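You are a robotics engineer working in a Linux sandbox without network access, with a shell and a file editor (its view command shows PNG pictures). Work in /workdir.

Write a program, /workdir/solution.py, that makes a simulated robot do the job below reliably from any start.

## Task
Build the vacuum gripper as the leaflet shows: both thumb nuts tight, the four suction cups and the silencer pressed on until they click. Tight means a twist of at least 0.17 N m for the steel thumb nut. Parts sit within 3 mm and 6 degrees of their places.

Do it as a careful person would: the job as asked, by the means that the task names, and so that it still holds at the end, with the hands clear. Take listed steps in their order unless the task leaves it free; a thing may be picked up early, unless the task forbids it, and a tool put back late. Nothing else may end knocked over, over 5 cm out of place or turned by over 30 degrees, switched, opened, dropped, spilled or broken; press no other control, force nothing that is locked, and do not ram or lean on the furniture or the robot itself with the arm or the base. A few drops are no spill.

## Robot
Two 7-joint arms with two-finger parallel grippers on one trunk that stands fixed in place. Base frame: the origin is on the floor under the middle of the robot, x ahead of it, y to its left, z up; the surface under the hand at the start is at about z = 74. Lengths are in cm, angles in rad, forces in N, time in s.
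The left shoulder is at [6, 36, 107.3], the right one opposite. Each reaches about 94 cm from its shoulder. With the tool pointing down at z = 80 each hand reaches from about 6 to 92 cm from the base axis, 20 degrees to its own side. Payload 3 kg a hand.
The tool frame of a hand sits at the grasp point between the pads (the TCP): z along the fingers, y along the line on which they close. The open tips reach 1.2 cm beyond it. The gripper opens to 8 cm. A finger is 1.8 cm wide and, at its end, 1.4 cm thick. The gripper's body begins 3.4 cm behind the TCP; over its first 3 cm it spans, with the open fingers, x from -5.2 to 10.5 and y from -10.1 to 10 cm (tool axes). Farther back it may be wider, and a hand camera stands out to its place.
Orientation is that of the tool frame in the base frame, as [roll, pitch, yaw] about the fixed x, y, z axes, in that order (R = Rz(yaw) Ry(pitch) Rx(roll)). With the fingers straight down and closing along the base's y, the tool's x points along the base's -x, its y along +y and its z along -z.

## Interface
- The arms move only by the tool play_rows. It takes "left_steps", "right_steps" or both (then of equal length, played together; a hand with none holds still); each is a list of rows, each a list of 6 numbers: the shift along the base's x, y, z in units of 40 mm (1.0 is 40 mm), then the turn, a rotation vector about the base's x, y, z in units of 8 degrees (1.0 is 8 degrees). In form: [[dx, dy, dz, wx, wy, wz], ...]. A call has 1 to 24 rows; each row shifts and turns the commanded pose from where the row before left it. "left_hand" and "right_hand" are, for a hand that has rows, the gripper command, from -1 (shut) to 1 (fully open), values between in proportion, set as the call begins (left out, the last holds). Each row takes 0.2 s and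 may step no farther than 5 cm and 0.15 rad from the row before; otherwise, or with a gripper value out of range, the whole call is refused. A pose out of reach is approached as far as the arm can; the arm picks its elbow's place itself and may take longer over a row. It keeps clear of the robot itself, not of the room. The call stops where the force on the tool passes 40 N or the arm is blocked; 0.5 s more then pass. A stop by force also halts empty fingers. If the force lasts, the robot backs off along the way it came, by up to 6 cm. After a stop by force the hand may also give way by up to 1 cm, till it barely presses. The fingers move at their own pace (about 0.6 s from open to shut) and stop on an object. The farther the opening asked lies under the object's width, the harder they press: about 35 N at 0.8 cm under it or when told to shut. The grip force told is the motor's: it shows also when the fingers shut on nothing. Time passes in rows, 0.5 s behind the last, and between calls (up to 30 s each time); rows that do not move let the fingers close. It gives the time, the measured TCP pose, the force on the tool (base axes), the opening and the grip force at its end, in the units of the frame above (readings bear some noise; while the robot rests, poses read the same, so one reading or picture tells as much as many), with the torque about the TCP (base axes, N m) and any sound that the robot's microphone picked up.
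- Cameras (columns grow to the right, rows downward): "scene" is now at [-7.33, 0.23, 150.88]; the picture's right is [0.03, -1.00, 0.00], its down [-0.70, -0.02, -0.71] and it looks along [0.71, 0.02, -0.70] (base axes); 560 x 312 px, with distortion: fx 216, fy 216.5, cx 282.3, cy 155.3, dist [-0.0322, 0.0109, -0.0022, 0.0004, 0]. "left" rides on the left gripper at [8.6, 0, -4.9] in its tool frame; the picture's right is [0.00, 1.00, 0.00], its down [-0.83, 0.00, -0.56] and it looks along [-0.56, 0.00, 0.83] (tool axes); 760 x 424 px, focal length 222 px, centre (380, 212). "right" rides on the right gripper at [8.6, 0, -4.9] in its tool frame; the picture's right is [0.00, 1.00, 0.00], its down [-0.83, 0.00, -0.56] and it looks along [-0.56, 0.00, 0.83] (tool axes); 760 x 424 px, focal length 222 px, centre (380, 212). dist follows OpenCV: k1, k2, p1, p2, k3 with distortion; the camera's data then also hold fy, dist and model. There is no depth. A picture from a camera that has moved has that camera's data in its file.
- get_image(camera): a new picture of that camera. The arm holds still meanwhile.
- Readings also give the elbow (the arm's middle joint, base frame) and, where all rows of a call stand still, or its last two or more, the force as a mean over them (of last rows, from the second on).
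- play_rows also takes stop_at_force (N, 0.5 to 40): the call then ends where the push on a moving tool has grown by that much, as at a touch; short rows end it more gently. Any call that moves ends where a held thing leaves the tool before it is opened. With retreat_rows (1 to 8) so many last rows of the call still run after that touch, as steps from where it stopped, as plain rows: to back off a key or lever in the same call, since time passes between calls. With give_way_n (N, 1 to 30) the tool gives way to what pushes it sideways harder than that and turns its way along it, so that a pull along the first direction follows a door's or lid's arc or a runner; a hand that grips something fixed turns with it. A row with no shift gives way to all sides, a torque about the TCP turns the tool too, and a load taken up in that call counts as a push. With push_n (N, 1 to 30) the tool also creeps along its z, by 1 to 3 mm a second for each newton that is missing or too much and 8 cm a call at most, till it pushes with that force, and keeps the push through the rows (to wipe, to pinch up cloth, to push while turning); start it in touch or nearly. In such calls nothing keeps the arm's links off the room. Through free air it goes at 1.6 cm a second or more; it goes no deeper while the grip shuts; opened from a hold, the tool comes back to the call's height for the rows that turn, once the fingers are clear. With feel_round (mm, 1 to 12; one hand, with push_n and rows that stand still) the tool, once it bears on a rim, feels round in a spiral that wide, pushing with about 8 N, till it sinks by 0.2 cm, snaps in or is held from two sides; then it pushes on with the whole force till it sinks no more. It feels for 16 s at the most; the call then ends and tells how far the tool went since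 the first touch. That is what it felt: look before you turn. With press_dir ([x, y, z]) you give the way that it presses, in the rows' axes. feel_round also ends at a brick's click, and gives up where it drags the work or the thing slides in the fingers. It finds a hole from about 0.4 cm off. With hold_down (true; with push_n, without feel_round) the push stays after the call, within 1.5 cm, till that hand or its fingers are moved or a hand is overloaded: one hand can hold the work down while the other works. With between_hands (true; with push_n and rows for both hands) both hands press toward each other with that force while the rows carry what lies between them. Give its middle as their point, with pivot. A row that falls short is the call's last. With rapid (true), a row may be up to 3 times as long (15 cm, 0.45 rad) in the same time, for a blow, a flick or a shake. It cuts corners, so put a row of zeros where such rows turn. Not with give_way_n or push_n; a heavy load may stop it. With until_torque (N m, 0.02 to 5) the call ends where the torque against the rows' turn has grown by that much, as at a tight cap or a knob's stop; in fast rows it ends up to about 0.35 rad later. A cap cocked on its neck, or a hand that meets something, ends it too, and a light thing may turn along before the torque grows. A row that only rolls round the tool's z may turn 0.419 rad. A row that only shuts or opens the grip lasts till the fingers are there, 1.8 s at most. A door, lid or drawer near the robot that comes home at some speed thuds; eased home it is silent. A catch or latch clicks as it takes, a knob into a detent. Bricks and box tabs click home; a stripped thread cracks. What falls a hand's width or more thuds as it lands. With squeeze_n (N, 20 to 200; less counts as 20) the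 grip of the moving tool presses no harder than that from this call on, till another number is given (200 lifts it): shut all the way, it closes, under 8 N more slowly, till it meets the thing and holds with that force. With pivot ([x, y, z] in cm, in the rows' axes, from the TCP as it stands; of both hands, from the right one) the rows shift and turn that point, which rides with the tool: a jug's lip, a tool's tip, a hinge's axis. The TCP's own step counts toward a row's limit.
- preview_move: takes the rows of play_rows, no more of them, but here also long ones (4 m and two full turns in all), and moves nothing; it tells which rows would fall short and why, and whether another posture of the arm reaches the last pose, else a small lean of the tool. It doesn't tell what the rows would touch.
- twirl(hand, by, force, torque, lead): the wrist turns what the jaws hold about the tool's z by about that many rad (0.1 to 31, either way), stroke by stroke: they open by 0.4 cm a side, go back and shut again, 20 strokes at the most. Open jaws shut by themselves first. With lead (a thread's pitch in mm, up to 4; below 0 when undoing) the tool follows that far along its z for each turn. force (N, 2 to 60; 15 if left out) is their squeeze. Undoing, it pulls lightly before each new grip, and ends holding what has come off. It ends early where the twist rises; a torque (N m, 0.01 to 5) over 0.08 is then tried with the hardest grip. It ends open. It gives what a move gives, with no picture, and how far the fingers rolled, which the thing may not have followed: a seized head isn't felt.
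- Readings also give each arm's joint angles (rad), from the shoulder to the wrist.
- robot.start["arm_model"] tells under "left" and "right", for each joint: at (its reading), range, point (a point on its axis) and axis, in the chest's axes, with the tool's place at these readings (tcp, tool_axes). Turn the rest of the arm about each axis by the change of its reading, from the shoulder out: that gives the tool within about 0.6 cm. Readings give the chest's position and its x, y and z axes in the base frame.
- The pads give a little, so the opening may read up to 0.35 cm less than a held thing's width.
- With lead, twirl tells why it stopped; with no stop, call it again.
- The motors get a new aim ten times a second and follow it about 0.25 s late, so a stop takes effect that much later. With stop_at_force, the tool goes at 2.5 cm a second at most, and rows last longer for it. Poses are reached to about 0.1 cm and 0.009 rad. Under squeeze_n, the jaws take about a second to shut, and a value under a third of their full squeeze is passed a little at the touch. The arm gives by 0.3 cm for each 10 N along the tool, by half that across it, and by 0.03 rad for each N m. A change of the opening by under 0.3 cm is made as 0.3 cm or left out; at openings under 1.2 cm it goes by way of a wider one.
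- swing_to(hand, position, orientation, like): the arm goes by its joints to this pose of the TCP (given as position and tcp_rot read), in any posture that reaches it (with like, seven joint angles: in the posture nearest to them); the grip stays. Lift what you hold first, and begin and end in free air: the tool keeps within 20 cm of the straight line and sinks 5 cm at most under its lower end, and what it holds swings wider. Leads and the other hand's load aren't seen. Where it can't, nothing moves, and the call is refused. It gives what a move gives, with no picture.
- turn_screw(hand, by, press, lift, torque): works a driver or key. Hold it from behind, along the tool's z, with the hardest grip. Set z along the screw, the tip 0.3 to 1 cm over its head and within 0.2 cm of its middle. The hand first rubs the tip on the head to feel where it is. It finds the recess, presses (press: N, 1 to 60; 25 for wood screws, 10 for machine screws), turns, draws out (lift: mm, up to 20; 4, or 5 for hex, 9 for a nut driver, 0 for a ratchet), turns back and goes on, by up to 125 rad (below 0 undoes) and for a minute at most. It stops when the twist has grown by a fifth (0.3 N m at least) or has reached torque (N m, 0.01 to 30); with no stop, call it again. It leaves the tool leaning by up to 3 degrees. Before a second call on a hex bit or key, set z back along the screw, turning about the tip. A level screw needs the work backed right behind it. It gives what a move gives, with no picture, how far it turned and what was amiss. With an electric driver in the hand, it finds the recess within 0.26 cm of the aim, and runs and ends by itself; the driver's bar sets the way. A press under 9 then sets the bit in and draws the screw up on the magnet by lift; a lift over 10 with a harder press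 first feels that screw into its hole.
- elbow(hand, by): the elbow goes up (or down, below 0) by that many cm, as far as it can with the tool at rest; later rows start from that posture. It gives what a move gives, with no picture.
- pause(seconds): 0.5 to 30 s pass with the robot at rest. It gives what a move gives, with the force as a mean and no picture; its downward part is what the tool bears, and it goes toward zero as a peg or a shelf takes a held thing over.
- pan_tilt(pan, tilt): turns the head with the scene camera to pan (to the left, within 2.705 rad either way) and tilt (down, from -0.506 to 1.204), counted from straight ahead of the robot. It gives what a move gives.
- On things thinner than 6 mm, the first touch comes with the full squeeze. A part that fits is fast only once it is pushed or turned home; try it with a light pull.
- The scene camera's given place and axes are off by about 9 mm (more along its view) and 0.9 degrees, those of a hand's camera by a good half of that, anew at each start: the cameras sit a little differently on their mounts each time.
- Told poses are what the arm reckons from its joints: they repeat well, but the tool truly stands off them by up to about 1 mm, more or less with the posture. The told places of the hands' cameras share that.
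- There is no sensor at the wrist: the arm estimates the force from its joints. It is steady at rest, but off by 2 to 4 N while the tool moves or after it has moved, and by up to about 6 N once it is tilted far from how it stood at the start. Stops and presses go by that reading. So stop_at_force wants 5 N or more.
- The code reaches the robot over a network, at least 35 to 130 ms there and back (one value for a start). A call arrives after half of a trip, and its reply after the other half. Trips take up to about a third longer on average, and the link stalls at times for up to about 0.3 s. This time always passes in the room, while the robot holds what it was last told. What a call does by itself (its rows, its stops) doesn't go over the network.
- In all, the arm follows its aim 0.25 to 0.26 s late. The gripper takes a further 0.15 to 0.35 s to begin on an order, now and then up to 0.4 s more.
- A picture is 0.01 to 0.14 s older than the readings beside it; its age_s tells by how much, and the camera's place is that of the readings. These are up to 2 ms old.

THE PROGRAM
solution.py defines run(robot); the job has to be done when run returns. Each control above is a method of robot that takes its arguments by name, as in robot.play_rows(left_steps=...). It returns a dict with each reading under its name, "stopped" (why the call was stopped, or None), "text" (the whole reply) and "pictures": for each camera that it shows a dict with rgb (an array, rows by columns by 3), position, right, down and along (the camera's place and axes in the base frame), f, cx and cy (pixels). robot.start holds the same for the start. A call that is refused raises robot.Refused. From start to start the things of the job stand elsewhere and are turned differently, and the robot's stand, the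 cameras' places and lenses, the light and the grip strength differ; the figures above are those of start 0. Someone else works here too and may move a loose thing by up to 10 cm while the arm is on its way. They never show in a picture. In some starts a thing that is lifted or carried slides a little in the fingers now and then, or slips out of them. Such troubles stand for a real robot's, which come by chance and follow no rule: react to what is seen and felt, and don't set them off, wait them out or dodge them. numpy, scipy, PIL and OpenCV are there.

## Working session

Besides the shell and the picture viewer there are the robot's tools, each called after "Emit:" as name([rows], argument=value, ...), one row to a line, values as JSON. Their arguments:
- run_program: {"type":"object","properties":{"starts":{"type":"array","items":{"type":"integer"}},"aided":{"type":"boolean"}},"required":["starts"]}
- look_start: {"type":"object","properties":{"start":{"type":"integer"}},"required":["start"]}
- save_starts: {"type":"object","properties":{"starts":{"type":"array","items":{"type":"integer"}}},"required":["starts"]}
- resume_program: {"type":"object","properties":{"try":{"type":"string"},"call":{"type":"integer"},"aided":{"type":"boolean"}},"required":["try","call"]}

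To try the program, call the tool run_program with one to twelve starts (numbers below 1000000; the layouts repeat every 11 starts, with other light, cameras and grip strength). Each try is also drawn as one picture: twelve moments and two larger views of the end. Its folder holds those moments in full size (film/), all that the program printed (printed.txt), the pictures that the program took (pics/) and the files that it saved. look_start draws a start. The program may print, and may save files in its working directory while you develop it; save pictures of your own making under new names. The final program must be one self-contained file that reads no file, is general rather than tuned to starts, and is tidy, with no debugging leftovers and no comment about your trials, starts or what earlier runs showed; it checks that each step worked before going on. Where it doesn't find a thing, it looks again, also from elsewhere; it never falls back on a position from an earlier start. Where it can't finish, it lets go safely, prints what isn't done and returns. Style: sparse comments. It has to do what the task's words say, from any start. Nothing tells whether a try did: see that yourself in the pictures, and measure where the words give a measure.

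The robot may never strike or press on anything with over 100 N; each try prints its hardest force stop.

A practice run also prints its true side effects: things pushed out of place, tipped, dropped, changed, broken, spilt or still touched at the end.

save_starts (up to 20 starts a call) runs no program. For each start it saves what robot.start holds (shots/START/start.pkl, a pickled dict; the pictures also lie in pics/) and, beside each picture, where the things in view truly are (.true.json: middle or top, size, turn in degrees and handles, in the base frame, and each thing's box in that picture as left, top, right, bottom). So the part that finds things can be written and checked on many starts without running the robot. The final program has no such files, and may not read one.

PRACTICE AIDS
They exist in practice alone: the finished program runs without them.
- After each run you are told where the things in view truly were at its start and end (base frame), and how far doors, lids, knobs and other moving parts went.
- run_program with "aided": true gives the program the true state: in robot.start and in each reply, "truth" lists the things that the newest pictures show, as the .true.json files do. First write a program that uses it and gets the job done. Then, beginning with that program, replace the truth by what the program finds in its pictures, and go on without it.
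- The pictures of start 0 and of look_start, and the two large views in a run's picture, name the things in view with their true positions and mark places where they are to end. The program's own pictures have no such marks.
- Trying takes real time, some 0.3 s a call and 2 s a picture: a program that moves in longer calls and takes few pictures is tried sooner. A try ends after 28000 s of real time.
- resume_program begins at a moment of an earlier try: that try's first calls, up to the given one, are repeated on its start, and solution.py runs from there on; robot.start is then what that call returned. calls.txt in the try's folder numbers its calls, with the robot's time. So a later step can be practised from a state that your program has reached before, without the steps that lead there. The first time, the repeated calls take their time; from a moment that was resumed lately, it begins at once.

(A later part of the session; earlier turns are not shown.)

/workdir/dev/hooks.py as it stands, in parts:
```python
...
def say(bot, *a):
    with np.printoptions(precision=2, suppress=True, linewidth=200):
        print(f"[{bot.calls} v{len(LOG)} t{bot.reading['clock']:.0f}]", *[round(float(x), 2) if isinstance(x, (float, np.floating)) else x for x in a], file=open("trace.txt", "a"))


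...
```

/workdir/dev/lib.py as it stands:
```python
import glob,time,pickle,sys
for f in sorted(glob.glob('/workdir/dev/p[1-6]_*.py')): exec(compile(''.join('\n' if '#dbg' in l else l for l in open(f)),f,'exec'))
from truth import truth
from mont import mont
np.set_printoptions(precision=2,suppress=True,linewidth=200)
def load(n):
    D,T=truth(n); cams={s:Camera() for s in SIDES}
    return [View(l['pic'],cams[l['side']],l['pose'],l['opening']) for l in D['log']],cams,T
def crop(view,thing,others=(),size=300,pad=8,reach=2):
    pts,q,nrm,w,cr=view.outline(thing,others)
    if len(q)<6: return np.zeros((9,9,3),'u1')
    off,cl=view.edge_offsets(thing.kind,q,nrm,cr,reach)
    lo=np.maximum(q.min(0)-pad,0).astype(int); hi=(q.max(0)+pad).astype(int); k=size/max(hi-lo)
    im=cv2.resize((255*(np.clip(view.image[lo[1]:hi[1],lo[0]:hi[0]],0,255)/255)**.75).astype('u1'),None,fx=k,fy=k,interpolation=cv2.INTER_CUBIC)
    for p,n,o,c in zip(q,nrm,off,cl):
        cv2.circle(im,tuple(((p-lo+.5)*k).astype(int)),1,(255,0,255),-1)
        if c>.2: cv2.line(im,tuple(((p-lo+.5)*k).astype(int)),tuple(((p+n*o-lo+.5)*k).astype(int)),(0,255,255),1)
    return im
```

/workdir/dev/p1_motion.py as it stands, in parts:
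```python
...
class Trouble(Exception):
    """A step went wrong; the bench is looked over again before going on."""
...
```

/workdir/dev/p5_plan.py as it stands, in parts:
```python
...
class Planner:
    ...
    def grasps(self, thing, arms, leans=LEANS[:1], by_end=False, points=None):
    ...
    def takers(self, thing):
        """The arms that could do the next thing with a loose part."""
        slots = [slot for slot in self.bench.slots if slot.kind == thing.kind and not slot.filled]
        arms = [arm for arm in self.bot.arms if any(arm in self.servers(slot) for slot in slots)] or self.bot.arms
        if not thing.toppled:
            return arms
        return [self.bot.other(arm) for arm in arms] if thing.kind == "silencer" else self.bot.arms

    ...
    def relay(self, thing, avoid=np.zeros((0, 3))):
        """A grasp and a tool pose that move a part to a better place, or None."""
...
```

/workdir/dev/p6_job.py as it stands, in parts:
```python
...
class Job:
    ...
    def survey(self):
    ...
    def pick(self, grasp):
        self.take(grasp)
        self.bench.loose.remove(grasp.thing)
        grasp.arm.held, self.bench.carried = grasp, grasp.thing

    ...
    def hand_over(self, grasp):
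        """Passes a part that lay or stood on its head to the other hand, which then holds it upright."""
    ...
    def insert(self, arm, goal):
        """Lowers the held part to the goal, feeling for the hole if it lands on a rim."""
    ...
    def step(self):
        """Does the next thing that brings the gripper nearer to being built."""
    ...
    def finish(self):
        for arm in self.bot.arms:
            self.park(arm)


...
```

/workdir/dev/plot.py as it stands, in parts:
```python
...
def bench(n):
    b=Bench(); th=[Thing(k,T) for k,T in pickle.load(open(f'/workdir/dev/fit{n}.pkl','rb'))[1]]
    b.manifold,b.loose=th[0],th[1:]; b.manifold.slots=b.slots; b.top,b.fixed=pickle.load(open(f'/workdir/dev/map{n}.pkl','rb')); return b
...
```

```bash
cd /workdir/dev; cat p5_plan.py; cat hooks.py build.py mock.py e_meet.py
```

```text
# ---------------------------------------------------------------- planning

# Height of the pads' middle on a part's axis, and its width there. An end grip leaves room for a second hand.
GRIPS = {"stem": (2.05, 1.2), "nut": (0.95, 2.5), "cup": (1.0, 2.4), "silencer": (2.2, 1.5)}
END_GRIPS = {"stem": (0.2, 1.6), "cup": (0.1, 1.5), "silencer": (-0.05, 0.56)}
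TAKE_OVER = {"stem": 2.7, "cup": 2.4, "silencer": 3.1}
YAWS = np.arange(24) * np.pi / 12
LEANS = [(pitch, 0) for pitch in (0, -0.2, 0.2, -0.35, -0.5, -0.62, -0.72, -0.82)] + \
    list(itertools.product((0, -0.2, -0.4), (-0.08, 0.08)))
PAD = 0.55


def heading(v):
    return np.arctan2(v[1], v[0])


class Grasp:
    """A pose of one hand round something of a given width."""

    def __init__(self, arm, T, width, cost=0.0, thing=None):
        self.arm, self.T, self.width, self.cost, self.thing = arm, T, width, cost, thing
        self.opening = max(width, 1.3) + 0.9
        self.hold = thing and inv(T) @ thing.T

    def room(self, points):
        """How far the open hand stays from the points, and all but its fingers from the table."""
        boxes, wrist = hand_boxes(self.opening), self.arm.wrist(self.T)[0]
        near = apply(inv(self.T), points[np.linalg.norm(points - self.T[:3, 3], axis=1) < 17])
        return min(box_distance(boxes, near).min(initial=9), apply(self.T, corners(boxes[6:]))[:, 2].min() - TABLE - 0.3,
                   np.linalg.norm(points - wrist, axis=1).min() - WRIST, wrist[2] - WRIST - TABLE)


class Planner:
    def __init__(self, bot, bench):
        self.bot, self.bench = bot, bench
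        self.random, self.variety = np.random.default_rng(0), 0.0

    def cheapest(self, options, points):
        """The grasps that touch nothing, best first; after troubles the order is varied."""
        queue = [(g.cost + self.variety * self.random.random(), k, False) for k, g in enumerate(options) if g.cost < np.inf]
        heapq.heapify(queue)
        while queue:
            cost, k, checked = heapq.heappop(queue)
            if checked:
                options[k].cost = cost
                yield options[k]
            elif (room := options[k].room(points)) > 0.22:
                heapq.heappush(queue, (cost + 1.5 * max(1.2 - room, 0), k, True))

    def holds(self, thing, by_end):
        """Where a thing can be taken: point, yaws of the tool (None for any), width, cost."""
        T, shape = thing.T, thing.shape
        if thing.kind == "manifold":
            nuts = [slot for slot in self.bench.slots if slot.kind == "nut"]
            return [(apply(T, (*slot.place[:2, 3], 3.7)), None, 2.5 if slot.filled else 0.6, 0) for slot in nuts]
        if thing.kind == "bar":
            return [(apply(T, (x, 0, 0.95)), heading(T[:3, 0]) + YAWS[::12], 2.2, abs(x) / 4) for x in (0, -2, 2, -4.4, 4.4)]
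        height, width = (END_GRIPS if by_end else GRIPS)[thing.kind]
        point, along = apply(T, Z * height), heading(T[:3, 2])
        if abs(T[2, 2]) > 0.8:
            return [(point, None, width, 0)] + [(point + 0.8 * Z, None, width, 2.5)] * (thing.kind == "stem")
        if by_end:
            return [(point, [along], width, 0)]
        return [(point + d * T[:3, 2], along + YAWS[::12], width, abs(d)) for d in (0, 0.6, -0.6)] + \
            [(thing.middle, along + YAWS[6::12], shape.high[2], 1.5)]

    def grasps(self, thing, arms, leans=LEANS[:1], by_end=False, points=None):
        options, floor = [], thing.cloud[:, 2].min()
        for arm, (pitch, roll), (point, yaws, width, cost) in itertools.product(arms, leans, self.holds(thing, by_end)):
            if roll and yaws is None:
                continue
            T = np.array([backed(tool(point, yaw, pitch, roll), PAD)
                          for yaw in (heading(point - arm.shoulder) + YAWS if yaws is None else yaws)])
            tips = TIP * np.cos(pitch) + 0.9 * abs(np.sin(pitch)) + (width / 2 + 1.6) * abs(roll)
            T[:, 2, 3] = np.maximum(T[:, 2, 3], floor + 0.26 + tips)
            costs = cost + 3 * abs(pitch) + 15 * abs(roll) + arm.strain(T, -0.3 if len(leans) > 1 else 0.8)
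            options += [Grasp(arm, pose_, width, c, thing) for pose_, c in zip(T, costs) if c < np.inf]
        return self.cheapest(options, self.bench.obstacles(thing) if points is None else points)

    def settings(self, grasp, poses, points):
        """The tool poses that bring a held thing to one of the given poses, best first."""
        T = np.array(poses) @ inv(grasp.hold)
        costs = grasp.arm.strain(T) + 0.1 * abs(grasp.arm.wrist(T)[2] - grasp.arm.wrist(grasp.T)[2])
        options = zip(T, costs, map(grasp.thing.at, poses))
        return self.cheapest([Grasp(grasp.arm, pose_, grasp.width, c, thing) for pose_, c, thing in options], points)

    def seating(self, grasp, slots):
        """The best slot for a held part, with the tool pose there; or None."""
        points, found = self.bench.obstacles(grasp.thing), []
        for slot in slots:
            seats = [self.bench.seat(slot) @ pose(rot(Z * a)) for a in YAWS[::12 if slot.kind == "bar" else 1]]
            found += [(setting, slot) for setting in itertools.islice(self.settings(grasp, seats, points), 1)]
        return min(found, key=lambda f: f[0].cost + 0.5 * len(self.servers(f[1])), default=None)

    def servers(self, slot):
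        return [arm for arm in self.bot.arms if arm.gets_to(self.bench.seat(slot)[:3, 3] + 1.3 * Z)]

    def takers(self, thing):
        """The arms that could do the next thing with a loose part."""
        slots = [slot for slot in self.bench.slots if slot.kind == thing.kind and not slot.filled]
        arms = [arm for arm in self.bot.arms if any(arm in self.servers(slot) for slot in slots)] or self.bot.arms
        if not thing.toppled:
            return arms
        return [self.bot.other(arm) for arm in arms] if thing.kind == "silencer" else self.bot.arms

    def direct(self, parts, slots):
        """The best grasp from which one of the parts can be mounted, or None."""
        found = []
        for part in parts:
            for arm in self.takers(part) if part.upright else []:
                for grasp in itertools.islice(self.grasps(part, [arm]), 4):
                    if seating := self.seating(grasp, slots):
                        found.append((grasp.cost + seating[0].cost + 0.5 * arm.parked, grasp))
                        break
        return min(found, key=lambda f: f[0], default=[None, None])[1]

    def outlook(self):
        """The obstacles that will stand once all is built."""
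        bench = self.bench
        return np.vstack([bench.fixed, bench.manifold.cloud] + [slot.part(bench.manifold).cloud for slot in bench.slots])

    def walled_in(self, thing):
        """Whether the parts to be mounted would leave no way to take this one."""
        near = thing.kind != "stem" and self.bench.manifold.distance(thing.cloud).min() < 12
        return near and not any(self.grasps(thing, self.bot.arms, LEANS, points=self.outlook()))

    def spot(self, grasp, R, avoid=np.zeros((0, 3))):
        """Tool pose that sets a held part down, resting as R has it, in a free place; or None."""
        bench, part = self.bench, Thing(grasp.thing.kind, pose(R))
        part.T = shifted(part.T, -part.middle * [1, 1, 0] - part.cloud[:, 2].min() * Z)
        points, takers = bench.obstacles(grasp.thing), self.takers(part)
        later = np.vstack([points, self.outlook()])
        gap = np.minimum(distance_map(np.vstack([points, avoid])), ndimage.distance_transform_edt(bench.top) * CELL - 2)
        reach = [arm.gets_to(CELLS + 2 * Z, 3.0) for arm in self.bot.arms]
        cost = 0.03 * np.linalg.norm(CELLS - bench.manifold.middle, axis=-1) - np.minimum(gap, 6) - \
            0.4 * np.minimum(distance_map(np.vstack([bench.manifold.cloud, avoid])), 10) - 0.7 * np.all(reach, 0)
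        cost[~np.any([r for r, arm in zip(reach, self.bot.arms) if arm in takers], 0) | (gap < 2.6)] = np.inf
        cost[~grasp.arm.gets_to(CELLS + 2 * Z, 3.0 - 14 * np.hypot(*(R @ grasp.hold[2, :3])[:2]))] = np.inf
        for _ in range(40):
            if cost.min() == np.inf:
                break
            cell = CELLS[np.unravel_index(cost.argmin(), cost.shape)]
            cost[np.linalg.norm(CELLS - cell, axis=-1) < 2.5] = np.inf
            poses = [pose(rot(Z * a), cell) @ part.T for a in YAWS]
            poses = [T for T in poses if gap[cell_index(apply(T, part.shape.cloud))].min() > 1.4]
            for setting in itertools.islice(self.settings(grasp, poses, points), 6) if poses else []:
                if any(self.grasps(setting.thing, takers, by_end=part.toppled, points=later)):
                    return setting
        return None

    def relay(self, thing, avoid=np.zeros((0, 3))):
        """A grasp and a tool pose that move a part to a better place, or None."""
        found = []
        for arm in self.bot.arms:
            for grasp in itertools.islice(self.grasps(thing, [arm], LEANS), 0, 7, 3):
                if setting := self.spot(grasp, thing.T[:3, :3], avoid):
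                    found.append((grasp, setting))
                    break
        return min(found, key=lambda f: f[0].cost + f[1].cost, default=None)

    def meetings(self, grasp):
        """Pairs of tool poses in which the other hand can take a part along its axis, best first."""
        giver, taker = grasp.arm, self.bot.other(grasp.arm)
        z, point = -grasp.hold[:3, 2], apply(grasp.hold, Z * TAKE_OVER[grasp.thing.kind])
        across, found = unit((Z - z) * [1, 0, 1]), []
        own = np.column_stack([across, Y, np.cross(across, Y)])
        for y in (Y, -Y):
            x = unit(np.cross(y, z))
            if x[2] < -0.3:
                continue
            for angle, skew, far in itertools.product(YAWS, (0, 0.4, -0.4), (54, 62)):
                world = rot(Z * skew) @ rot(Y * angle) @ np.column_stack([-giver.out * Y, X, giver.out * Z])
                A = pose(world @ own.T, (far, 0, 95))
                B = A @ pose(np.column_stack([x, np.cross(z, x), z]), point)
                lean = sum(0.5 * T[2, 2] - 0.3 * T[0, 2] + 0.3 * abs(T[2, 1]) for T in (A, B))
                found.append((giver.strain(A, 3) + taker.strain(B, 3) + lean + 0.5 * abs(skew), A, B))
        return [(A, B) for cost, A, B in sorted(found, key=lambda f: f[0]) if cost < np.inf]

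    def haul(self):
        """How to pull the manifold into reach: grasp, shift, ground that it sweeps, parts in its way."""
        bench, manifold, found = self.bench, self.bench.manifold, []
        outline = manifold.cloud[manifold.shape.cloud[:, 2] == 0]
        seats = np.array([bench.seat(slot)[:3, 3] + 1.3 * Z for slot in bench.slots])
        gap = np.minimum(distance_map(bench.fixed), ndimage.distance_transform_edt(bench.top) * CELL - 1)
        gaps = [distance_map(thing.cloud) for thing in bench.loose]
        middles = np.array([thing.middle for thing in bench.loose]).reshape(-1, 3)
        for arm in self.bot.arms:
            grasp = next(self.grasps(manifold, [arm], LEANS), None)
            for shift in grid(np.arange(-26, 3, 2), np.arange(-20, 21, 2), [0]).reshape(-1, 3) if grasp else []:
                if arm.strain(shifted(grasp.T, shift), -0.3) == np.inf:
                    continue
                ways = [trail(manifold, backed(grasp.T, -PAD)[:3, 3], shift, play) for play in (0.2, 1.1)]
                ends = np.vstack([apply(way[-1], seats) for way in ways])
                servers = [a for a in self.bot.arms if a.gets_to(ends, 2.2).all()]
                if not servers:
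                    continue
                swept = np.vstack([apply(T, outline) for way in ways for T in way[1:]])
                cells = cell_index(swept)
                if gap[cells].min() < min(1.0, gap[cell_index(outline)].min()):
                    continue
                blocking = [thing for thing, g in zip(bench.loose, gaps) if g[cells].min() < 1.0]
                unreached = ~np.any([a.gets_to(middles) for a in servers], 0)
                cost = grasp.cost + 0.06 * np.linalg.norm(shift) + 1.3 * len(blocking) + 0.8 * unreached.sum()
                found.append((cost, grasp, shift, swept, blocking))
        return min(found, key=lambda f: f[0], default=[None])[1:]


def trail(manifold, pin, shift, play):
    """The motions of the manifold while it is pulled by one point and swings in behind it."""
    n = int(np.linalg.norm(shift) / 1.5) + 1
    motions = [np.eye(4)]
    for k in range(1, n + 1):
        lever = (apply(motions[-1], pin) - apply(motions[-1] @ manifold.T, (0.5, 0, 0))) * [1, 1, 0]
        angle = play * np.cross(lever, shift / n)[2] / (22 + lever @ lever)
        motions.append(turned(shifted(motions[-1], shift / n), Z * angle, pin + shift * k / n))
    return motions


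import pickle, time
LOG = []
JOBS = []


def STATE():
    if not JOBS or JOBS[0].bench.manifold is None: return None
    b = JOBS[0].bench
    return dict(manifold=b.manifold.T, loose=[(t.kind, t.T) for t in b.loose], slots=[(s.filled, s.fast) for s in b.slots], truth=JOBS[0].bot.reading.get('truth'))


T0 = time.time()


def keep(view, picture, arm):
    LOG.append(dict(side=arm.side, pic=picture, pose=arm.pose, opening=arm.read("opening"), error=arm.camera.error.copy(),
                    table=arm.camera.table, clock=arm.bot.reading["clock"], call=arm.bot.calls, held=arm.held and arm.held.thing.kind,
                    hold=arm.held and arm.held.hold.copy(), state=STATE()))
    pickle.dump(LOG[-1], open(f"view{len(LOG):03d}.pkl", "wb"))
    arm.bot.calls += 1


def noted(bot):
    bot.calls += 1


Bot.calls = 0


def say(bot, *a):
    with np.printoptions(precision=2, suppress=True, linewidth=200):
        print(f"[{bot.calls} v{len(LOG)} t{bot.reading['clock']:.0f}]", *[round(float(x), 2) if isinstance(x, (float, np.floating)) else x for x in a], file=open("trace.txt", "a"))


def show(job):
    JOBS[:] = [job]
    b = job.bench
    say(job.bot, "survey", b.manifold and b.manifold.T[:2, 3], b.manifold and np.degrees(heading(b.manifold.T[:, 0])), b.manifold and b.manifold.support, "lacking", b.lacking(),
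        " ".join(f"{t.kind[:3]}{t.middle[:2].round(1).tolist()}{'' if t.upright else 'L'}:{t.support:.2f}" for t in b.loose))
import sys,glob,os
mode=sys.argv[1]
parts=[open(f).read() for f in sorted(glob.glob('/workdir/dev/p[1-6]_*.py'))]
s=''.join(parts)
if mode=='final': s=''.join(l for l in s.splitlines(True) if '#dbg' not in l)
else:
    s+=open('/workdir/dev/hooks.py').read()
    for f in sys.argv[2:]: s+='\n\n'+open(f).read()
compile(s,'solution.py','exec')
open('/workdir/solution.py','w').write(s); print(len(s.splitlines()),'lines')
from plot import *
import lib,copy
class MockJob(Job):
    def __init__(s,n):
        s.bot=fakebot(); s.bench=bench(n); s.plan=Planner(s.bot,s.bench); s.log=[]
    def pick(s,g):
        s.bench.loose.remove(g.thing); g.arm.held=g; s.bench.carried=g.thing
        tilt=np.arccos(-g.T[2,2]); s.log.append(f"{g.arm.side[0].upper()}:{g.thing.kind[:3]}"+(f"(p{tilt:.2f} sp{g.arm.wrist(g.T)[1]:.1f})" if tilt>.01 else '')+(f"[room{g.room(s.bench.obstacles(g.thing)):.2f}]" if g.room(s.bench.obstacles(g.thing))<.8 else '')+(f"w{g.width}" if not g.thing.upright else ''))
    def set_down(s,arm,setting=None):
        setting=setting or s.plan.spot(arm.held,arm.held.thing.T[:3,:3]); t=arm.held.thing; t.T=setting.T@arm.held.hold; arm.held=s.bench.carried=None; s.bench.loose.append(t); s.log[-1]+=f">{t.middle[:2].round().astype(int).tolist()}"
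    def mount(s,arm):
        st,slot=s.plan.seating(arm.held,s.bench.next_slots()); slot.filled=slot.fast=True; r=st.room(s.bench.obstacles()); arm.held=s.bench.carried=None; s.log[-1]+="*"
    def hand_over(s,g):
        A,B=s.plan.meetings(g)[0]; o=s.bot.other(g.arm); n=Grasp(o,B,GRIPS[g.thing.kind][1],thing=g.thing); n.hold=inv(B)@A@g.hold; g.thing.T=np.eye(4); g.arm.held=None; o.held=n; s.log[-1]+=f"~{A[:3,2].round(1)}"
    def haul(s):
        f=s.plan.haul()
        if not f: raise Trouble('no haul')
        g,shift,swept,blocking=f
        if blocking:
            s.log.append(f'(clear {len(blocking)} for {shift[:2]})')
            if not s.relay(blocking,swept): raise Trouble('cannot clear')
            return
        m=s.bench.manifold; m.T=trail(m,backed(g.T,-PAD)[:3,3],shift,.8)[-1]@m.T; s.log.append(f"HAUL {g.arm.side} {shift[:2]} p{np.arccos(-g.T[2,2]):.2f}"); s.pic()
    def pic(s): s.ims.append(draw(s.bench.pieces(),s.bench.fixed))
if __name__=='__main__':
  for n in map(int,sys.argv[1:]):
    j=MockJob(n); j.ims=[]; t0=time.time()
    try:
        for k in range(60):
            if not j.bench.next_slots(): break
            j.step()
    except Trouble as e: j.log.append('TROUBLE '+str(e))
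    print(f'L{n} {k} steps {time.time()-t0:.0f}s:',' '.join(j.log),flush=True)
def run(robot):
    job=Job(robot); bot=job.bot
    for a in bot.arms: a.move(a.rest)
    for giver in bot.arms:
      taker=bot.other(giver)
      giver.move(tool((66,9*giver.out,93),0.5*giver.out))
      for kind,R in (('silencer',rot(Y*np.pi/2)),('cup',rot(X*np.pi))):
        th=Thing(kind,pose(R,(0,0,0))); g=Grasp(giver,tool((0,0,0.55)),1,thing=th)
        for A,B in job.plan.meetings(g)[:24:2]:
            out=[]
            for arm,route in ((giver,giver.route(A)),(taker,taker.route(backed(B,9),B))):
                rows=bot.rows(route[::len(route) // 24 + 1] + route[-1:])[:24]
                out.append(robot.preview_move(**{f"{arm.side}_steps": rows.tolist()})["text"].replace('\n',' ')[:170])
            print(giver.side,kind,A[:3,2].round(1),A[:3,0].round(1),B[:3,0].round(1),A[0,3],out,file=open('meet.txt','a'))
      giver.move(giver.rest)
```

```bash
cd /workdir/dev; cat p6_job.py; ls ../runs | tail -20
```

```text
# ---------------------------------------------------------------- the job

# Tool place (for the left hand), yaw and pitch of each picture; the second round is for what the first misses.
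SURVEYS = [[((62, 17, 96), 0, 0), ((66, 19, 93), 0, 0.4), ((69, 24, 93), 1.5, 0), ((70, 20, 92), 0, -0.3),
            ((76, 19, 93), -1.5, 0), ((76, 18, 93), -3.0, -0.15)],
           [((72, 44, 94), -1.5, 0), ((68, 46, 94), 0.5, 0.2), ((60, 42, 92), 0.3, -0.3), ((60, 16, 90), -1.5, -0.1)]]
DEPTH = {"stem": 0.8, "bar": 3.5, "nut": 1.6, "cup": 0.9, "silencer": 1.2}
THREAD, LEAD = 0.6, 0.1
TIGHT = 0.22
IN_HAND = (0.2, 0.1, 0.06, 0.005, 0.03, 0.01)


class Job:
    def __init__(self, robot):
        self.bot, self.bench = Bot(robot), Bench()
        self.plan = Planner(self.bot, self.bench)

    # ---- moving about

    def go(self, arm, *goals, **options):
        stop = arm.move(*goals, **options)
        self.check_hold(arm)
        miss = np.linalg.norm(arm.pose[:3, 3] - goals[-1][:3, 3])
        if stop or miss > 0.8:
            raise Trouble(f"the {arm.side} hand did not get there ({stop or 'out of reach'})")

    def check_hold(self, arm):
        if arm.held and arm.read("opening") < 0.4 * arm.held.width:
            kind, arm.held, self.bench.carried = arm.held.thing.kind, None, None
            raise Trouble(f"the {kind} slipped out of the fingers")

    def above(self, arm, T):
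        """The pose over T at which the hand and its load clear everything on the bench."""
        low = min(apply(T, corners(hand_boxes(arm.width)))[:, 2].min(), arm.wrist(T)[0][2] - WRIST)
        if arm.held:
            low = min(low, apply(T @ arm.held.hold, arm.held.thing.shape.cloud)[:, 2].min())
        tallest = max([t.cloud[:, 2].max() for t in self.bench.pieces()] if self.bench.manifold else [TABLE + 7])
        return shifted(T, Z * max(max(tallest + 1.4, TABLE + 6.2) - low, 0))

    @staticmethod
    def drawn_in(arm, T):
        """The pose near T at which the hand has room to turn."""
        out = (T[:3, 3] - arm.shoulder) * [1, 1, 0]
        return shifted(T, -unit(out) * max(np.linalg.norm(out) - 79, 0))

    def travel(self, arm, goal, width=None, settle=2):
        self.park(self.bot.other(arm))
        here, there = self.above(arm, arm.pose), self.above(arm, goal)
        self.go(arm, here, self.drawn_in(arm, here), self.drawn_in(arm, there), there, width=width, settle=settle)

    def park(self, arm):
        if not arm.parked:
            here = self.above(arm, arm.pose)
            self.go(arm, here, self.drawn_in(arm, here), arm.rest)

    def survey(self):
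        bot, views = self.bot, []
        for arm in bot.arms:
            if arm.pose[2, 3] < TABLE + 16 or arm.pose[1, 3] * arm.out < 15:
                self.park(arm)
        for stations in SURVEYS:
            for (x, y, z), yaw, pitch in stations:
                if bot.play({a: a.route(tool((x, y * a.out, z), yaw * a.out, pitch), settle=2) for a in bot.arms}):
                    raise Trouble("a hand was stopped on its way to look")
                views += [arm.look() for arm in bot.arms]
            for arm in bot.arms:
                self.check_hold(arm)
            if self.bench.update(views):
                break
        show(self)  #dbg
        if self.bench.manifold is None:
            raise Trouble("the manifold was not found")

    # ---- taking and leaving

    def take(self, grasp, slot=None):
        """Looks at a thing from above, lowers the open fingers round it and shuts them."""
        arm, thing = grasp.arm, grasp.thing
        self.travel(arm, grasp.T, grasp.opening)
        before = thing.T
        refit([arm.look()], thing, self.bench.loose if thing.slots else self.bench.pieces(slot))
        say(self.bot, "take", thing.kind, arm.side, thing.middle, "seen", thing.support, thing.T[:3, 3] - before[:3, 3], grasp.T[:3, 2])  #dbg
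        if thing.support < 0.5:
            raise Trouble(f"the {thing.kind} is not where it was")
        goal = thing.T @ inv(grasp.hold)
        self.go(arm, at_height(goal, arm.pose[2, 3]), goal, stop_at_force=10)
        actual = inv(arm.pose) @ thing.T
        self.shut(grasp)
        grasp.hold[[0, 2], 3] = actual[[0, 2], 3]

    def shut(self, grasp):
        opening = grasp.arm.grip(0)
        say(self.bot, "  opening", opening, grasp.arm.read("ft_force"))  #dbg
        if not 0.45 * grasp.width < opening < grasp.width + 0.4:
            grasp.arm.grip(max(grasp.opening, opening + 0.8))
            raise Trouble(f"the fingers did not close on the {grasp.thing.kind}")

    def pick(self, grasp):
        self.take(grasp)
        self.bench.loose.remove(grasp.thing)
        grasp.arm.held, self.bench.carried = grasp, grasp.thing

    def set_down(self, arm, setting=None):
        grasp, thing = arm.held, arm.held.thing
        setting = setting or self.plan.spot(grasp, thing.T[:3, :3])
        if setting is None:
            raise Trouble(f"there is no free place for the {thing.kind}")
        goal = setting.thing.T @ inv(grasp.hold)
        self.travel(arm, goal, settle=0)
        self.go(arm, shifted(goal, 2.5 * Z))
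        stop = arm.move(shifted(goal, -0.03 * Z), step=0.4, stop_at_force=7)
        self.check_hold(arm)
        say(self.bot, "set down", stop and "STOP", arm.pose[:3, 3] - goal[:3, 3], arm.read("ft_force"), goal[:3, 3])  #dbg
        if arm.pose[2, 3] > goal[2, 3] + 1.0:
            raise Trouble(f"something lies where the {thing.kind} was to go")
        thing.T = shifted(setting.thing.T, (arm.pose - goal)[:3, 3] * [1, 1, 0])
        arm.held = self.bench.carried = None
        self.bench.loose.append(thing)
        arm.grip(grasp.opening)

    def relay(self, things, avoid=np.zeros((0, 3))):
        """Moves the first of the things that can be moved to a better place."""
        for thing in things:
            if thing.moves < 3 and (found := self.plan.relay(thing, avoid)):
                thing.moves += 1
                self.pick(found[0])
                self.set_down(found[0].arm, found[1])
                return True
        return False

    def hand_over(self, grasp):
        """Passes a part that lay or stood on its head to the other hand, which then holds it upright."""
        giver, taker, thing = grasp.arm, self.bot.other(grasp.arm), grasp.thing
        here = self.drawn_in(giver, at_height(giver.pose, 93))
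        self.go(giver, at_height(giver.pose, 93), here)
        for A, B in self.plan.meetings(grasp)[:20]:
            if self.bot.can_play(giver, giver.route(A)) and self.bot.can_play(taker, taker.route(backed(B, 9), B)):
                break
        else:
            raise Trouble(f"the hands cannot meet to turn the {thing.kind} up")
        say(self.bot, "hand over", A[:3, 2], B[:3, 2], A[:3, 1], A[:3, 3])  #dbg
        self.go(giver, A, settle=1)
        second = Grasp(taker, giver.pose @ inv(A) @ B, GRIPS[thing.kind][1], thing=thing)
        second.hold = inv(B) @ A @ grasp.hold
        self.go(taker, backed(second.T, 9), backed(second.T, 4), width=second.opening + 0.6, settle=1)
        try:
            taker.look()  #dbg
            self.go(taker, second.T, stop_at_force=8)
            self.check_hold(giver)
            taker.trim(second.T)
            self.shut(second)
            giver.held, taker.held, thing.T = None, second, np.eye(4)
            giver.grip(grasp.opening + 0.6)
        finally:
            empty = giver if taker.held else taker
            empty.move(backed(empty.pose, 9))
            self.park(empty)
        self.check_hold(taker)

    def haul(self):
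        """Pulls the manifold nearer, once its way is clear."""
        found = self.plan.haul()
        if not found:
            raise Trouble("the manifold cannot be brought within reach")
        grasp, shift, swept, blocking = found
        say(self.bot, "haul", shift, [t.kind for t in blocking])  #dbg
        if blocking:
            if not self.relay(blocking, swept):
                raise Trouble("the manifold's way cannot be cleared")
            return
        self.take(grasp)
        try:
            self.go(grasp.arm, shifted(grasp.arm.pose, shift), stop_at_force=20)
        finally:
            grasp.arm.grip(grasp.opening)
        self.survey()

    # ---- mounting

    def sight(self, arm, slot):
        """The tool pose that seats the held part, from one picture of both it and the manifold."""
        bench, grasp, view = self.bench, arm.held, arm.look()
        shape = squashed(arm.read("opening")) if slot.kind == "cup" else None
        part = Thing(slot.kind, view.hand @ grasp.hold, shape)
        if shape:
            part.T = part.T @ pose(rot(Z * (heading(grasp.hold[1]) - np.pi / 2)))
        refit([view], bench.manifold, bench.loose + [part])
        if bench.manifold.support < 0.45:
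            raise Trouble("the manifold is not where it was")
        kept = part.at(part.T)
        fit([view], {kept: np.zeros(6)}, bench.things(), reaches=(2,))
        fit([view], {part: IN_HAND}, bench.things(), reaches=(8, 6, 4, 3, 2, 2), axes=view.hand[:3, :3])
        d = inv(view.hand) @ part.T  #dbg
        say(self.bot, "  sight", bench.manifold.support, kept.support, part.support, "in hand", d[:3, 3] - grasp.hold[:3, 3], rotvec(d[:3, :3] @ grasp.hold[:3, :3].T))  #dbg
        if part.support > max(kept.support + 0.05, 0.5):
            grasp.hold = inv(view.hand) @ part.T
        held, seat = view.hand @ grasp.hold, bench.seat(slot)
        if slot.kind != "bar":
            seat = pose(rot(swing(held[:3, 2], Z)) @ held[:3, :3], seat[:3, 3])
        elif seat[:3, 0] @ held[:3, 0] < 0:
            seat = seat @ pose(rot(Z * np.pi))
        return seat @ inv(grasp.hold)

    def insert(self, arm, goal):
        """Lowers the held part to the goal, feeling for the hole if it lands on a rim."""
        for attempt in range(3):
            stop = arm.move(at_height(arm.pose, goal[2, 3] - 0.04), step=0.3, stop_at_force=7)
            self.check_hold(arm)
            say(self.bot, "  insert", stop and "STOP", arm.pose[:3, 3] - goal[:3, 3], arm.read("ft_force"))  #dbg
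            if arm.pose[2, 3] - goal[2, 3] < 0.3:
                return True
            if attempt < 2:
                arm.move(wait=3, push_n=8, feel_round=2 + 2 * attempt)
                say(self.bot, "  felt", arm.pose[:3, 3] - goal[:3, 3], arm.read("ft_force"), self.bot.reading["text"].split("clock")[0])  #dbg
                arm.shift(0.3 * Z)
        return False

    def mount(self, arm):
        seating = self.plan.seating(arm.held, self.bench.next_slots())
        if seating is None:
            return self.set_down(arm)
        setting, slot = seating
        self.travel(arm, setting.T)
        goal = self.sight(arm, slot)
        hover = shifted(goal, Z * (DEPTH[slot.kind] + 0.6))
        self.go(arm, at_height(goal, arm.pose[2, 3]), hover, step=2, settle=2)
        goal = self.sight(arm, slot)
        arm.trim(at_height(goal, arm.pose[2, 3]))
        if not self.insert(arm, shifted(goal, Z * THREAD * (slot.kind == "nut"))):
            arm.move(at_height(arm.pose, hover[2, 3]), step=0.5)
            raise Trouble(f"the {slot.kind} did not go in")
        grasp, slot.filled, slot.proud = arm.held, True, THREAD * (slot.kind == "nut")
        arm.held = self.bench.carried = None
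        self.fasten(grasp, slot)

    def refasten(self, slot):
        part, points = slot.part(self.bench.manifold), self.bench.obstacles(slot)
        grasp = next(self.plan.grasps(part, self.plan.servers(slot), points=points), None)
        if grasp is None:
            raise Trouble(f"the {slot.kind} cannot be gripped where it sits")
        self.take(grasp, slot)
        self.fasten(grasp, slot)

    def fasten(self, grasp, slot):
        """Makes the gripped part fast, lets go and looks whether it sits."""
        arm, bench = grasp.arm, self.bench
        try:
            if slot.kind == "nut":
                slot.fast = self.tighten(grasp, slot)
            else:
                slot.fast = slot.kind in ("stem", "bar") or self.press(arm)
        finally:
            arm.grip(grasp.opening)
        there = shifted(bench.manifold.T, ((arm.pose @ grasp.hold)[:3, 3] - bench.seat(slot)[:3, 3]) * [1, 1, 0])
        angles = np.r_[0, -0.07, 0.07, -0.07 * np.arange(2, 14)] if slot.kind == "nut" else (0, -0.05, 0.05)
        self.go(arm, self.above(arm, arm.pose), settle=1)
        view = arm.look()
        refit([view], bench.manifold, bench.loose, starts=[turned(there, Z * a, arm.pose[:3, 3]) for a in angles])
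        if bench.manifold.support < 0.45:
            raise Trouble("the manifold has shifted")
        bench.inspect([view], [slot])
        say(self.bot, "  sits", slot.filled, slot.fast, *self.bench.seen, "spin", heading((bench.manifold.T @ inv(there))[:, 0]))  #dbg
        if not slot.fast:
            raise Trouble(f"the {slot.kind} does not sit as it should")

    def press(self, arm):
        """Pushes harder and harder, giving way sideways, till the part clicks."""
        idle, force, sunk, self.bot.sounds = np.array(arm.read("ft_force")), np.zeros(3), 0.0, ""
        while "snap" not in self.bot.sounds and force[2] < 33 and sunk < 3.2:
            step = 0.4 if force[2] < 24 else 0.2
            stop = arm.shift(0.015 * force * [1, 1, 0] - step * Z, step=0.15)
            force, sunk = arm.read("ft_force") - idle, sunk + step
            say(self.bot, "  press", sunk, arm.pose[:3, 3], force, self.bot.sounds, stop)  #dbg
            if stop:
                break
        arm.shift(Z * np.clip(0.06 * force[2], 0.01, sunk), step=0.4)
        return "snap" in self.bot.sounds

    def tighten(self, grasp, slot):
        """Runs a nut down in long strokes, then turns it on in short ones till it holds enough twist."""
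        arm, seated = grasp.arm, 0
        centre = at_height(arm.pose, self.bench.seat(slot)[2, 3] + GRIPS["nut"][0] + PAD)[:3, 3]
        arm.grip(grasp.opening)
        while slot.proud > -1.5 * LEAD and seated < 5:
            angle = 0.25 if seated else np.clip(2 * np.pi * slot.proud / LEAD - 0.2, 0.45, arm.stroke)
            start = pose(tool(centre, heading(-arm.pose[:, 0]))[:3, :3], centre + max(slot.proud, 0) * Z)
            if arm.stroke_left(start) < angle:
                start = turned(start, Z * (min(angle + 1.5, arm.stroke) - arm.stroke_left(start)), centre)
            self.go(arm, start)
            stop = arm.twist(angle, 0.4, 0.08) if angle > 0.5 else arm.twist(angle, 0.1, 0.25)
            slot.proud -= LEAD * (arm.stroke_left(start) - arm.stroke_left(arm.pose)) / (2 * np.pi)
            if stop or arm.read("opening") < 0.8 * grasp.width:
                raise Trouble("the fingers lost the nut")
            twist = arm.read("ft_torque")[2]
            arm.grip(grasp.opening)
            twist -= arm.read("ft_torque")[2]
            say(self.bot, "  stroke", 6 - slot.proud / LEAD, "twist", twist, arm.read("ft_force"))  #dbg
            if seated and twist > TIGHT:
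                return True
            seated = seated + 1 if twist > 0.13 else 0
        return False

    # ---- the order of the work

    def step(self):
        """Does the next thing that brings the gripper nearer to being built."""
        bench, plan, slots = self.bench, self.plan, self.bench.next_slots()
        for arm in self.bot.arms:
            if arm.held:
                ready = arm.held.thing.kind == slots[0].kind == "silencer" and arm.held.thing.upright
                return self.mount(arm) if ready else self.set_down(arm)
        if not all(plan.servers(slot) for slot in bench.slots if not slot.fast):
            return self.haul()
        for slot in slots:
            if slot.filled:
                return self.refasten(slot)
        if not any(slot.filled for slot in bench.slots) and self.relay(filter(plan.walled_in, bench.loose)):
            return None
        parts = [thing for thing in bench.loose if thing.kind == slots[0].kind]
        if not parts:
            raise Trouble(f"no {slots[0].kind} was found")
        if grasp := plan.direct(parts, slots):
            self.pick(grasp)
            return self.mount(grasp.arm)
        for part in parts:
            if part.toppled and (grasp := next(plan.grasps(part, plan.takers(part), by_end=True), None)):
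                self.pick(grasp)
                return self.hand_over(grasp)
        near = [t for t in bench.loose if t not in parts and min(p.distance(t.cloud).min() for p in parts) < 9]
        if not self.relay(parts + near):
            raise Trouble(f"no way was found to take a {slots[0].kind}")
        return None

    def work(self):
        self.survey()
        for _ in range(60):
            if not self.bench.next_slots():
                return
            self.step()
        raise Trouble("the work is getting nowhere")

    def finish(self):
        for arm in self.bot.arms:
            self.park(arm)


def run(robot):
    job = Job(robot)
    for _ in range(4):
        try:
            job.work()
            break
        except (Trouble, robot.Refused) as trouble:
            print("Looking again:", trouble)
            say(job.bot, "TROUBLE", trouble)  #dbg
            job.plan.variety += 0.15
    job.finish()
    for slot in job.bench.slots:
        if not slot.fast:
            print("Not done:", slot.kind)
009_start0
010_start0
011_start0
012_start0
012_start1
012_start10
012_start2
012_start3
012_start4
012_start5
012_start6
012_start7
012_start8
012_start9
013_start4
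015_start0
015_start1
015_start4
015_start6
016_start4
```

```bash
cd /workdir/dev; cat > e_hand.py <<'EOF'
def run(robot):
    job = Job(robot); bench, plan = job.bench, job.plan
    bench.slots.insert(0, bench.slots.pop())
    for _ in range(3):
        try:
            job.survey()
            for k in range(10):
                held = [a for a in job.bot.arms if a.held]
                parts = [t for t in bench.loose if t.kind == 'cup' and t.toppled]
                if held or not parts:
                    if bench.slots[0].fast and not held: break
                    job.step(); continue
                for part in parts:
                    if grasp := next(plan.grasps(part, plan.takers(part), by_end=True), None):
                        job.pick(grasp); job.hand_over(grasp); break
                else:
                    if not job.relay(parts): raise Trouble('no way')
            break
        except (Trouble, robot.Refused) as trouble:
            say(job.bot, "TROUBLE", trouble)
    job.finish()
EOF
python build.py dev e_hand.py
```

```text
1511 lines
```

Emit:
run_program(starts=[6,7,8,1], aided=true)

```text
start 6: the program ran to its end; ended at 178 s after 212 calls; force stops 0; side effects: vg cup1 is still touched; picture: runs/017_start6/film.png
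truly, at the start (base frame, cm): gripper manifold middle [69.7, 9.9, 76.2], turned 156.0 degrees; brass cup stem middle [66.2, 40.2, 76.1], turned -28.0 degrees; brass cup stem middle [65.7, 28.5, 76.1], turned -175.0 degrees; brass cup stem middle [57.0, 14.9, 76.1], turned 126.0 degrees; brass cup stem middle [71.3, 27.2, 76.1], turned -14.0 degrees; clamp bar middle [57.4, 28.1, 74.5], turned -92.0 degrees; clamp bar middle [66.6, 22.7, 74.5], turned -177.0 degrees; suction cup middle [82.2, 18.0, 75.1], turned 167.0 degrees; suction cup middle [69.5, -17.8, 74.9], turned -75.0 degrees; suction cup middle [84.4, 5.9, 75.1], turned 145.0 degrees; suction cup middle [89.2, 20.1, 75.1], turned 165.0 degrees; steel thumb nut middle [89.0, 11.7, 74.7], turned -140.0 degrees; steel thumb nut middle [60.6, -19.1, 74.7], turned -16.0 degrees; silencer cartridge middle [77.4, 22.7, 74.7], turned -15.0 degrees; silencer block middle [67.0, -2.0, 74.9], turned -90.0 degrees; cup board middle [78.1, -14.1, 74.7], turned -118.0 degrees
truly, at the end (base frame, cm): gripper manifold middle [69.7, 9.9, 76.2], turned 156.0 degrees; brass cup stem middle [57.0, 14.9, 76.1], turned 126.0 degrees; brass cup stem middle [71.3, 27.2, 76.1], turned -14.0 degrees; clamp bar middle [57.4, 28.1, 74.5], turned -92.0 degrees; clamp bar middle [66.6, 22.7, 74.5], turned -177.0 degrees; suction cup middle [82.2, 18.0, 75.1], turned 167.0 degrees; suction cup middle [44.9, 45.9, 96.6], turned 65.0 degrees; suction cup middle [84.4, 5.9, 75.1], turned 145.0 degrees; suction cup middle [89.2, 20.1, 75.1], turned 165.0 degrees; steel thumb nut middle [89.0, 11.7, 74.7], turned -140.0 degrees; steel thumb nut middle [60.6, -19.1, 74.7], turned -16.0 degrees; silencer cartridge middle [77.4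, 22.7, 74.7], turned -15.0 degrees

start 7: the program ran to its end; ended at 345 s after 200 calls; force stops 0; side effects: none; picture: runs/017_start7/film.png
truly, at the start (base frame, cm): gripper manifold middle [80.2, 7.0, 76.2], turned -94.0 degrees; brass cup stem middle [67.9, 6.0, 76.1], turned -92.0 degrees; brass cup stem middle [68.5, 11.0, 76.1], turned -11.0 degrees; brass cup stem middle [63.5, 0.4, 76.1], turned 43.0 degrees; brass cup stem middle [70.0, -3.5, 76.1], turned -86.0 degrees; clamp bar middle [87.4, 30.9, 74.5], turned -19.0 degrees; clamp bar middle [68.5, 24.3, 74.5], turned -104.0 degrees; suction cup middle [65.5, -6.5, 75.1], turned 1.0 degrees; suction cup middle [67.5, -20.3, 75.1], turned 108.0 degrees; suction cup middle [71.0, -26.2, 75.1], turned 126.0 degrees; suction cup middle [88.5, -11.2, 75.1], turned 2.0 degrees; steel thumb nut middle [61.8, 5.0, 74.7], turned 97.0 degrees; steel thumb nut middle [71.9, -34.1, 74.7], turned -79.0 degrees; silencer cartridge middle [59.7, -10.1, 74.7], turned -36.0 degrees; stem block middle [82.0, 21.0, 74.7], turned -90.0 degrees; silencer block middle [67.0, -12.0, 74.9], turned -90.0 degrees
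truly, at the end (base frame, cm): gripper manifold middle [71.3, 6.1, 76.2], turned -111.0 degrees; brass cup stem middle [61.2, -17.1, 76.1], turned -110.0 degrees; brass cup stem middle [75.7, 34.1, 76.1], turned 2.0 degrees; brass cup stem middle [63.5, 0.4, 76.1], turned 43.0 degrees; brass cup stem middle [70.0, -3.5, 76.1], turned -86.0 degrees; clamp bar middle [87.4, 30.9, 74.5], turned -19.0 degrees; clamp bar middle [68.5, 24.3, 74.5], turned -104.0 degrees; suction cup middle [65.5, -6.5, 75.1], turned 1.0 degrees; suction cup middle [67.5, -20.3, 75.1], turned 108.0 degrees; suction cup middle [71.0, -26.2, 75.1], turned 126.0 degrees; suction cup middle [62.0, 13.6, 75.1], turned -74.0 degrees; steel thumb nut middle [61.8, 5.0, 74.7], turned 97.0 degrees; steel thumb nut middle [71.9, -34.1, 74.7], turned -79.0 degrees; silencer cartridge middle [69.0, 0.2, 76.3], turned 52.0 degrees

start 8: the program ran to its end; ended at 298 s after 230 calls; force stops 0; side effects: none; picture: runs/017_start8/film.png
truly, at the start (base frame, cm): gripper manifold middle [69.9, 1.0, 76.2], turned 9.0 degrees; brass cup stem middle [61.4, 13.1, 76.1], turned 52.0 degrees; brass cup stem middle [57.3, 6.2, 76.1], turned 138.0 degrees; brass cup stem middle [78.3, 11.3, 76.1], turned 83.0 degrees; brass cup stem middle [70.8, 25.9, 76.1], turned -37.0 degrees; clamp bar middle [63.3, 25.1, 74.5], turned 109.0 degrees; clamp bar middle [84.7, 33.6, 74.5], turned 143.0 degrees; suction cup middle [82.9, 12.2, 75.1], turned 8.0 degrees; suction cup middle [66.0, -30.6, 75.1], turned 27.0 degrees; suction cup middle [68.7, -22.1, 75.0], turned -83.0 degrees; suction cup middle [71.2, 11.4, 75.1], turned 114.0 degrees; steel thumb nut middle [78.9, -11.5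, 74.7], turned -108.0 degrees; steel thumb nut middle [65.7, -22.4, 74.7], turned -1.0 degrees; silencer cartridge middle [86.7, 10.5, 74.7], turned 2.0 degrees; silencer block middle [67.0, -12.0, 74.9], turned -90.0 degrees; stem block middle [82.0, 21.0, 74.7], turned -90.0 degrees
truly, at the end (base frame, cm): gripper manifold middle [69.5, 0.8, 76.2], turned 10.0 degrees; brass cup stem middle [61.4, 13.1, 76.1], turned 52.0 degrees; brass cup stem middle [57.3, 6.2, 76.1], turned 138.0 degrees; brass cup stem middle [78.3, 11.3, 76.1], turned 83.0 degrees; brass cup stem middle [70.8, 25.9, 76.1], turned -37.0 degrees; clamp bar middle [63.3, 25.1, 74.5], turned 109.0 degrees; clamp bar middle [84.7, 33.6, 74.5], turned 143.0 degrees; suction cup middle [82.9, 12.2, 75.1], turned 8.0 degrees; suction cup middle [66.0, -30.6, 75.1], turned 27.0 degrees; suction cup middle [61.6, -16.8, 75.1], turned 53.0 degrees; suction cup middle [71.2, 11.4, 75.1], turned 114.0 degrees; steel thumb nut middle [78.9, -11.5, 74.7], turned -108.0 degrees; steel thumb nut middle [65.7, -22.4, 74.7], turned -1.0 degrees; silencer cartridge middle [75.8, 1.8, 76.3], turned -177.0 degrees

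start 1: the program ran to its end; ended at 182 s after 90 calls; force stops 0; side effects: none; picture: runs/017_start1/film.png
truly, at the start (base frame, cm): gripper manifold middle [80.4, 6.4, 76.2], turned -95.0 degrees; brass cup stem middle [86.9, 39.6, 76.1], turned 48.0 degrees; brass cup stem middle [64.8, 12.3, 76.1], turned 97.0 degrees; brass cup stem middle [73.5, 20.8, 76.1], turned 49.0 degrees; brass cup stem middle [62.5, 17.1, 76.1], turned 173.0 degrees; clamp bar middle [59.8, 41.7, 74.5], turned -91.0 degrees; clamp bar middle [65.1, 37.7, 74.5], turned -78.0 degrees; suction cup middle [67.5, 16.3, 75.1], turned 42.0 degrees; suction cup middle [64.7, -18.1, 75.1], turned -76.0 degrees; suction cup middle [65.8, 3.1, 75.1], turned -166.0 degrees; suction cup middle [60.5, -5.2, 75.1], turned -22.0 degrees; steel thumb nut middle [69.5, 28.0, 74.7], turned -128.0 degrees; steel thumb nut middle [89.3, -20.3, 74.7], turned 95.0 degrees; silencer cartridge middle [86.9, 21.0, 74.7], turned -175.0 degrees; silencer block middle [67.0, -2.0, 74.9], turned -90.0 degrees; cup board middle [80.5, -9.0, 74.7], turned -90.0 degrees
truly, at the end (base frame, cm): gripper manifold middle [74.3, 8.5, 76.2], turned -97.0 degrees; brass cup stem middle [86.9, 39.6, 76.1], turned 48.0 degrees; brass cup stem middle [64.8, 12.3, 76.1], turned 97.0 degrees; brass cup stem middle [73.5, 20.8, 76.1], turned 49.0 degrees; brass cup stem middle [62.5, 17.1, 76.1], turned 173.0 degrees; clamp bar middle [59.8, 41.7, 74.5], turned -91.0 degrees; clamp bar middle [65.1, 37.7, 74.5], turned -78.0 degrees; suction cup middle [67.5, 16.3, 75.1], turned 42.0 degrees; suction cup middle [64.7, -18.1, 75.1], turned -76.0 degrees; suction cup middle [65.8, 3.1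, 75.1], turned -166.0 degrees; suction cup middle [60.5, -5.2, 75.1], turned -22.0 degrees; steel thumb nut middle [89.3, -20.3, 74.7], turned 95.0 degrees; silencer cartridge middle [73.5, 2.2, 76.3], turned 171.0 degrees
```

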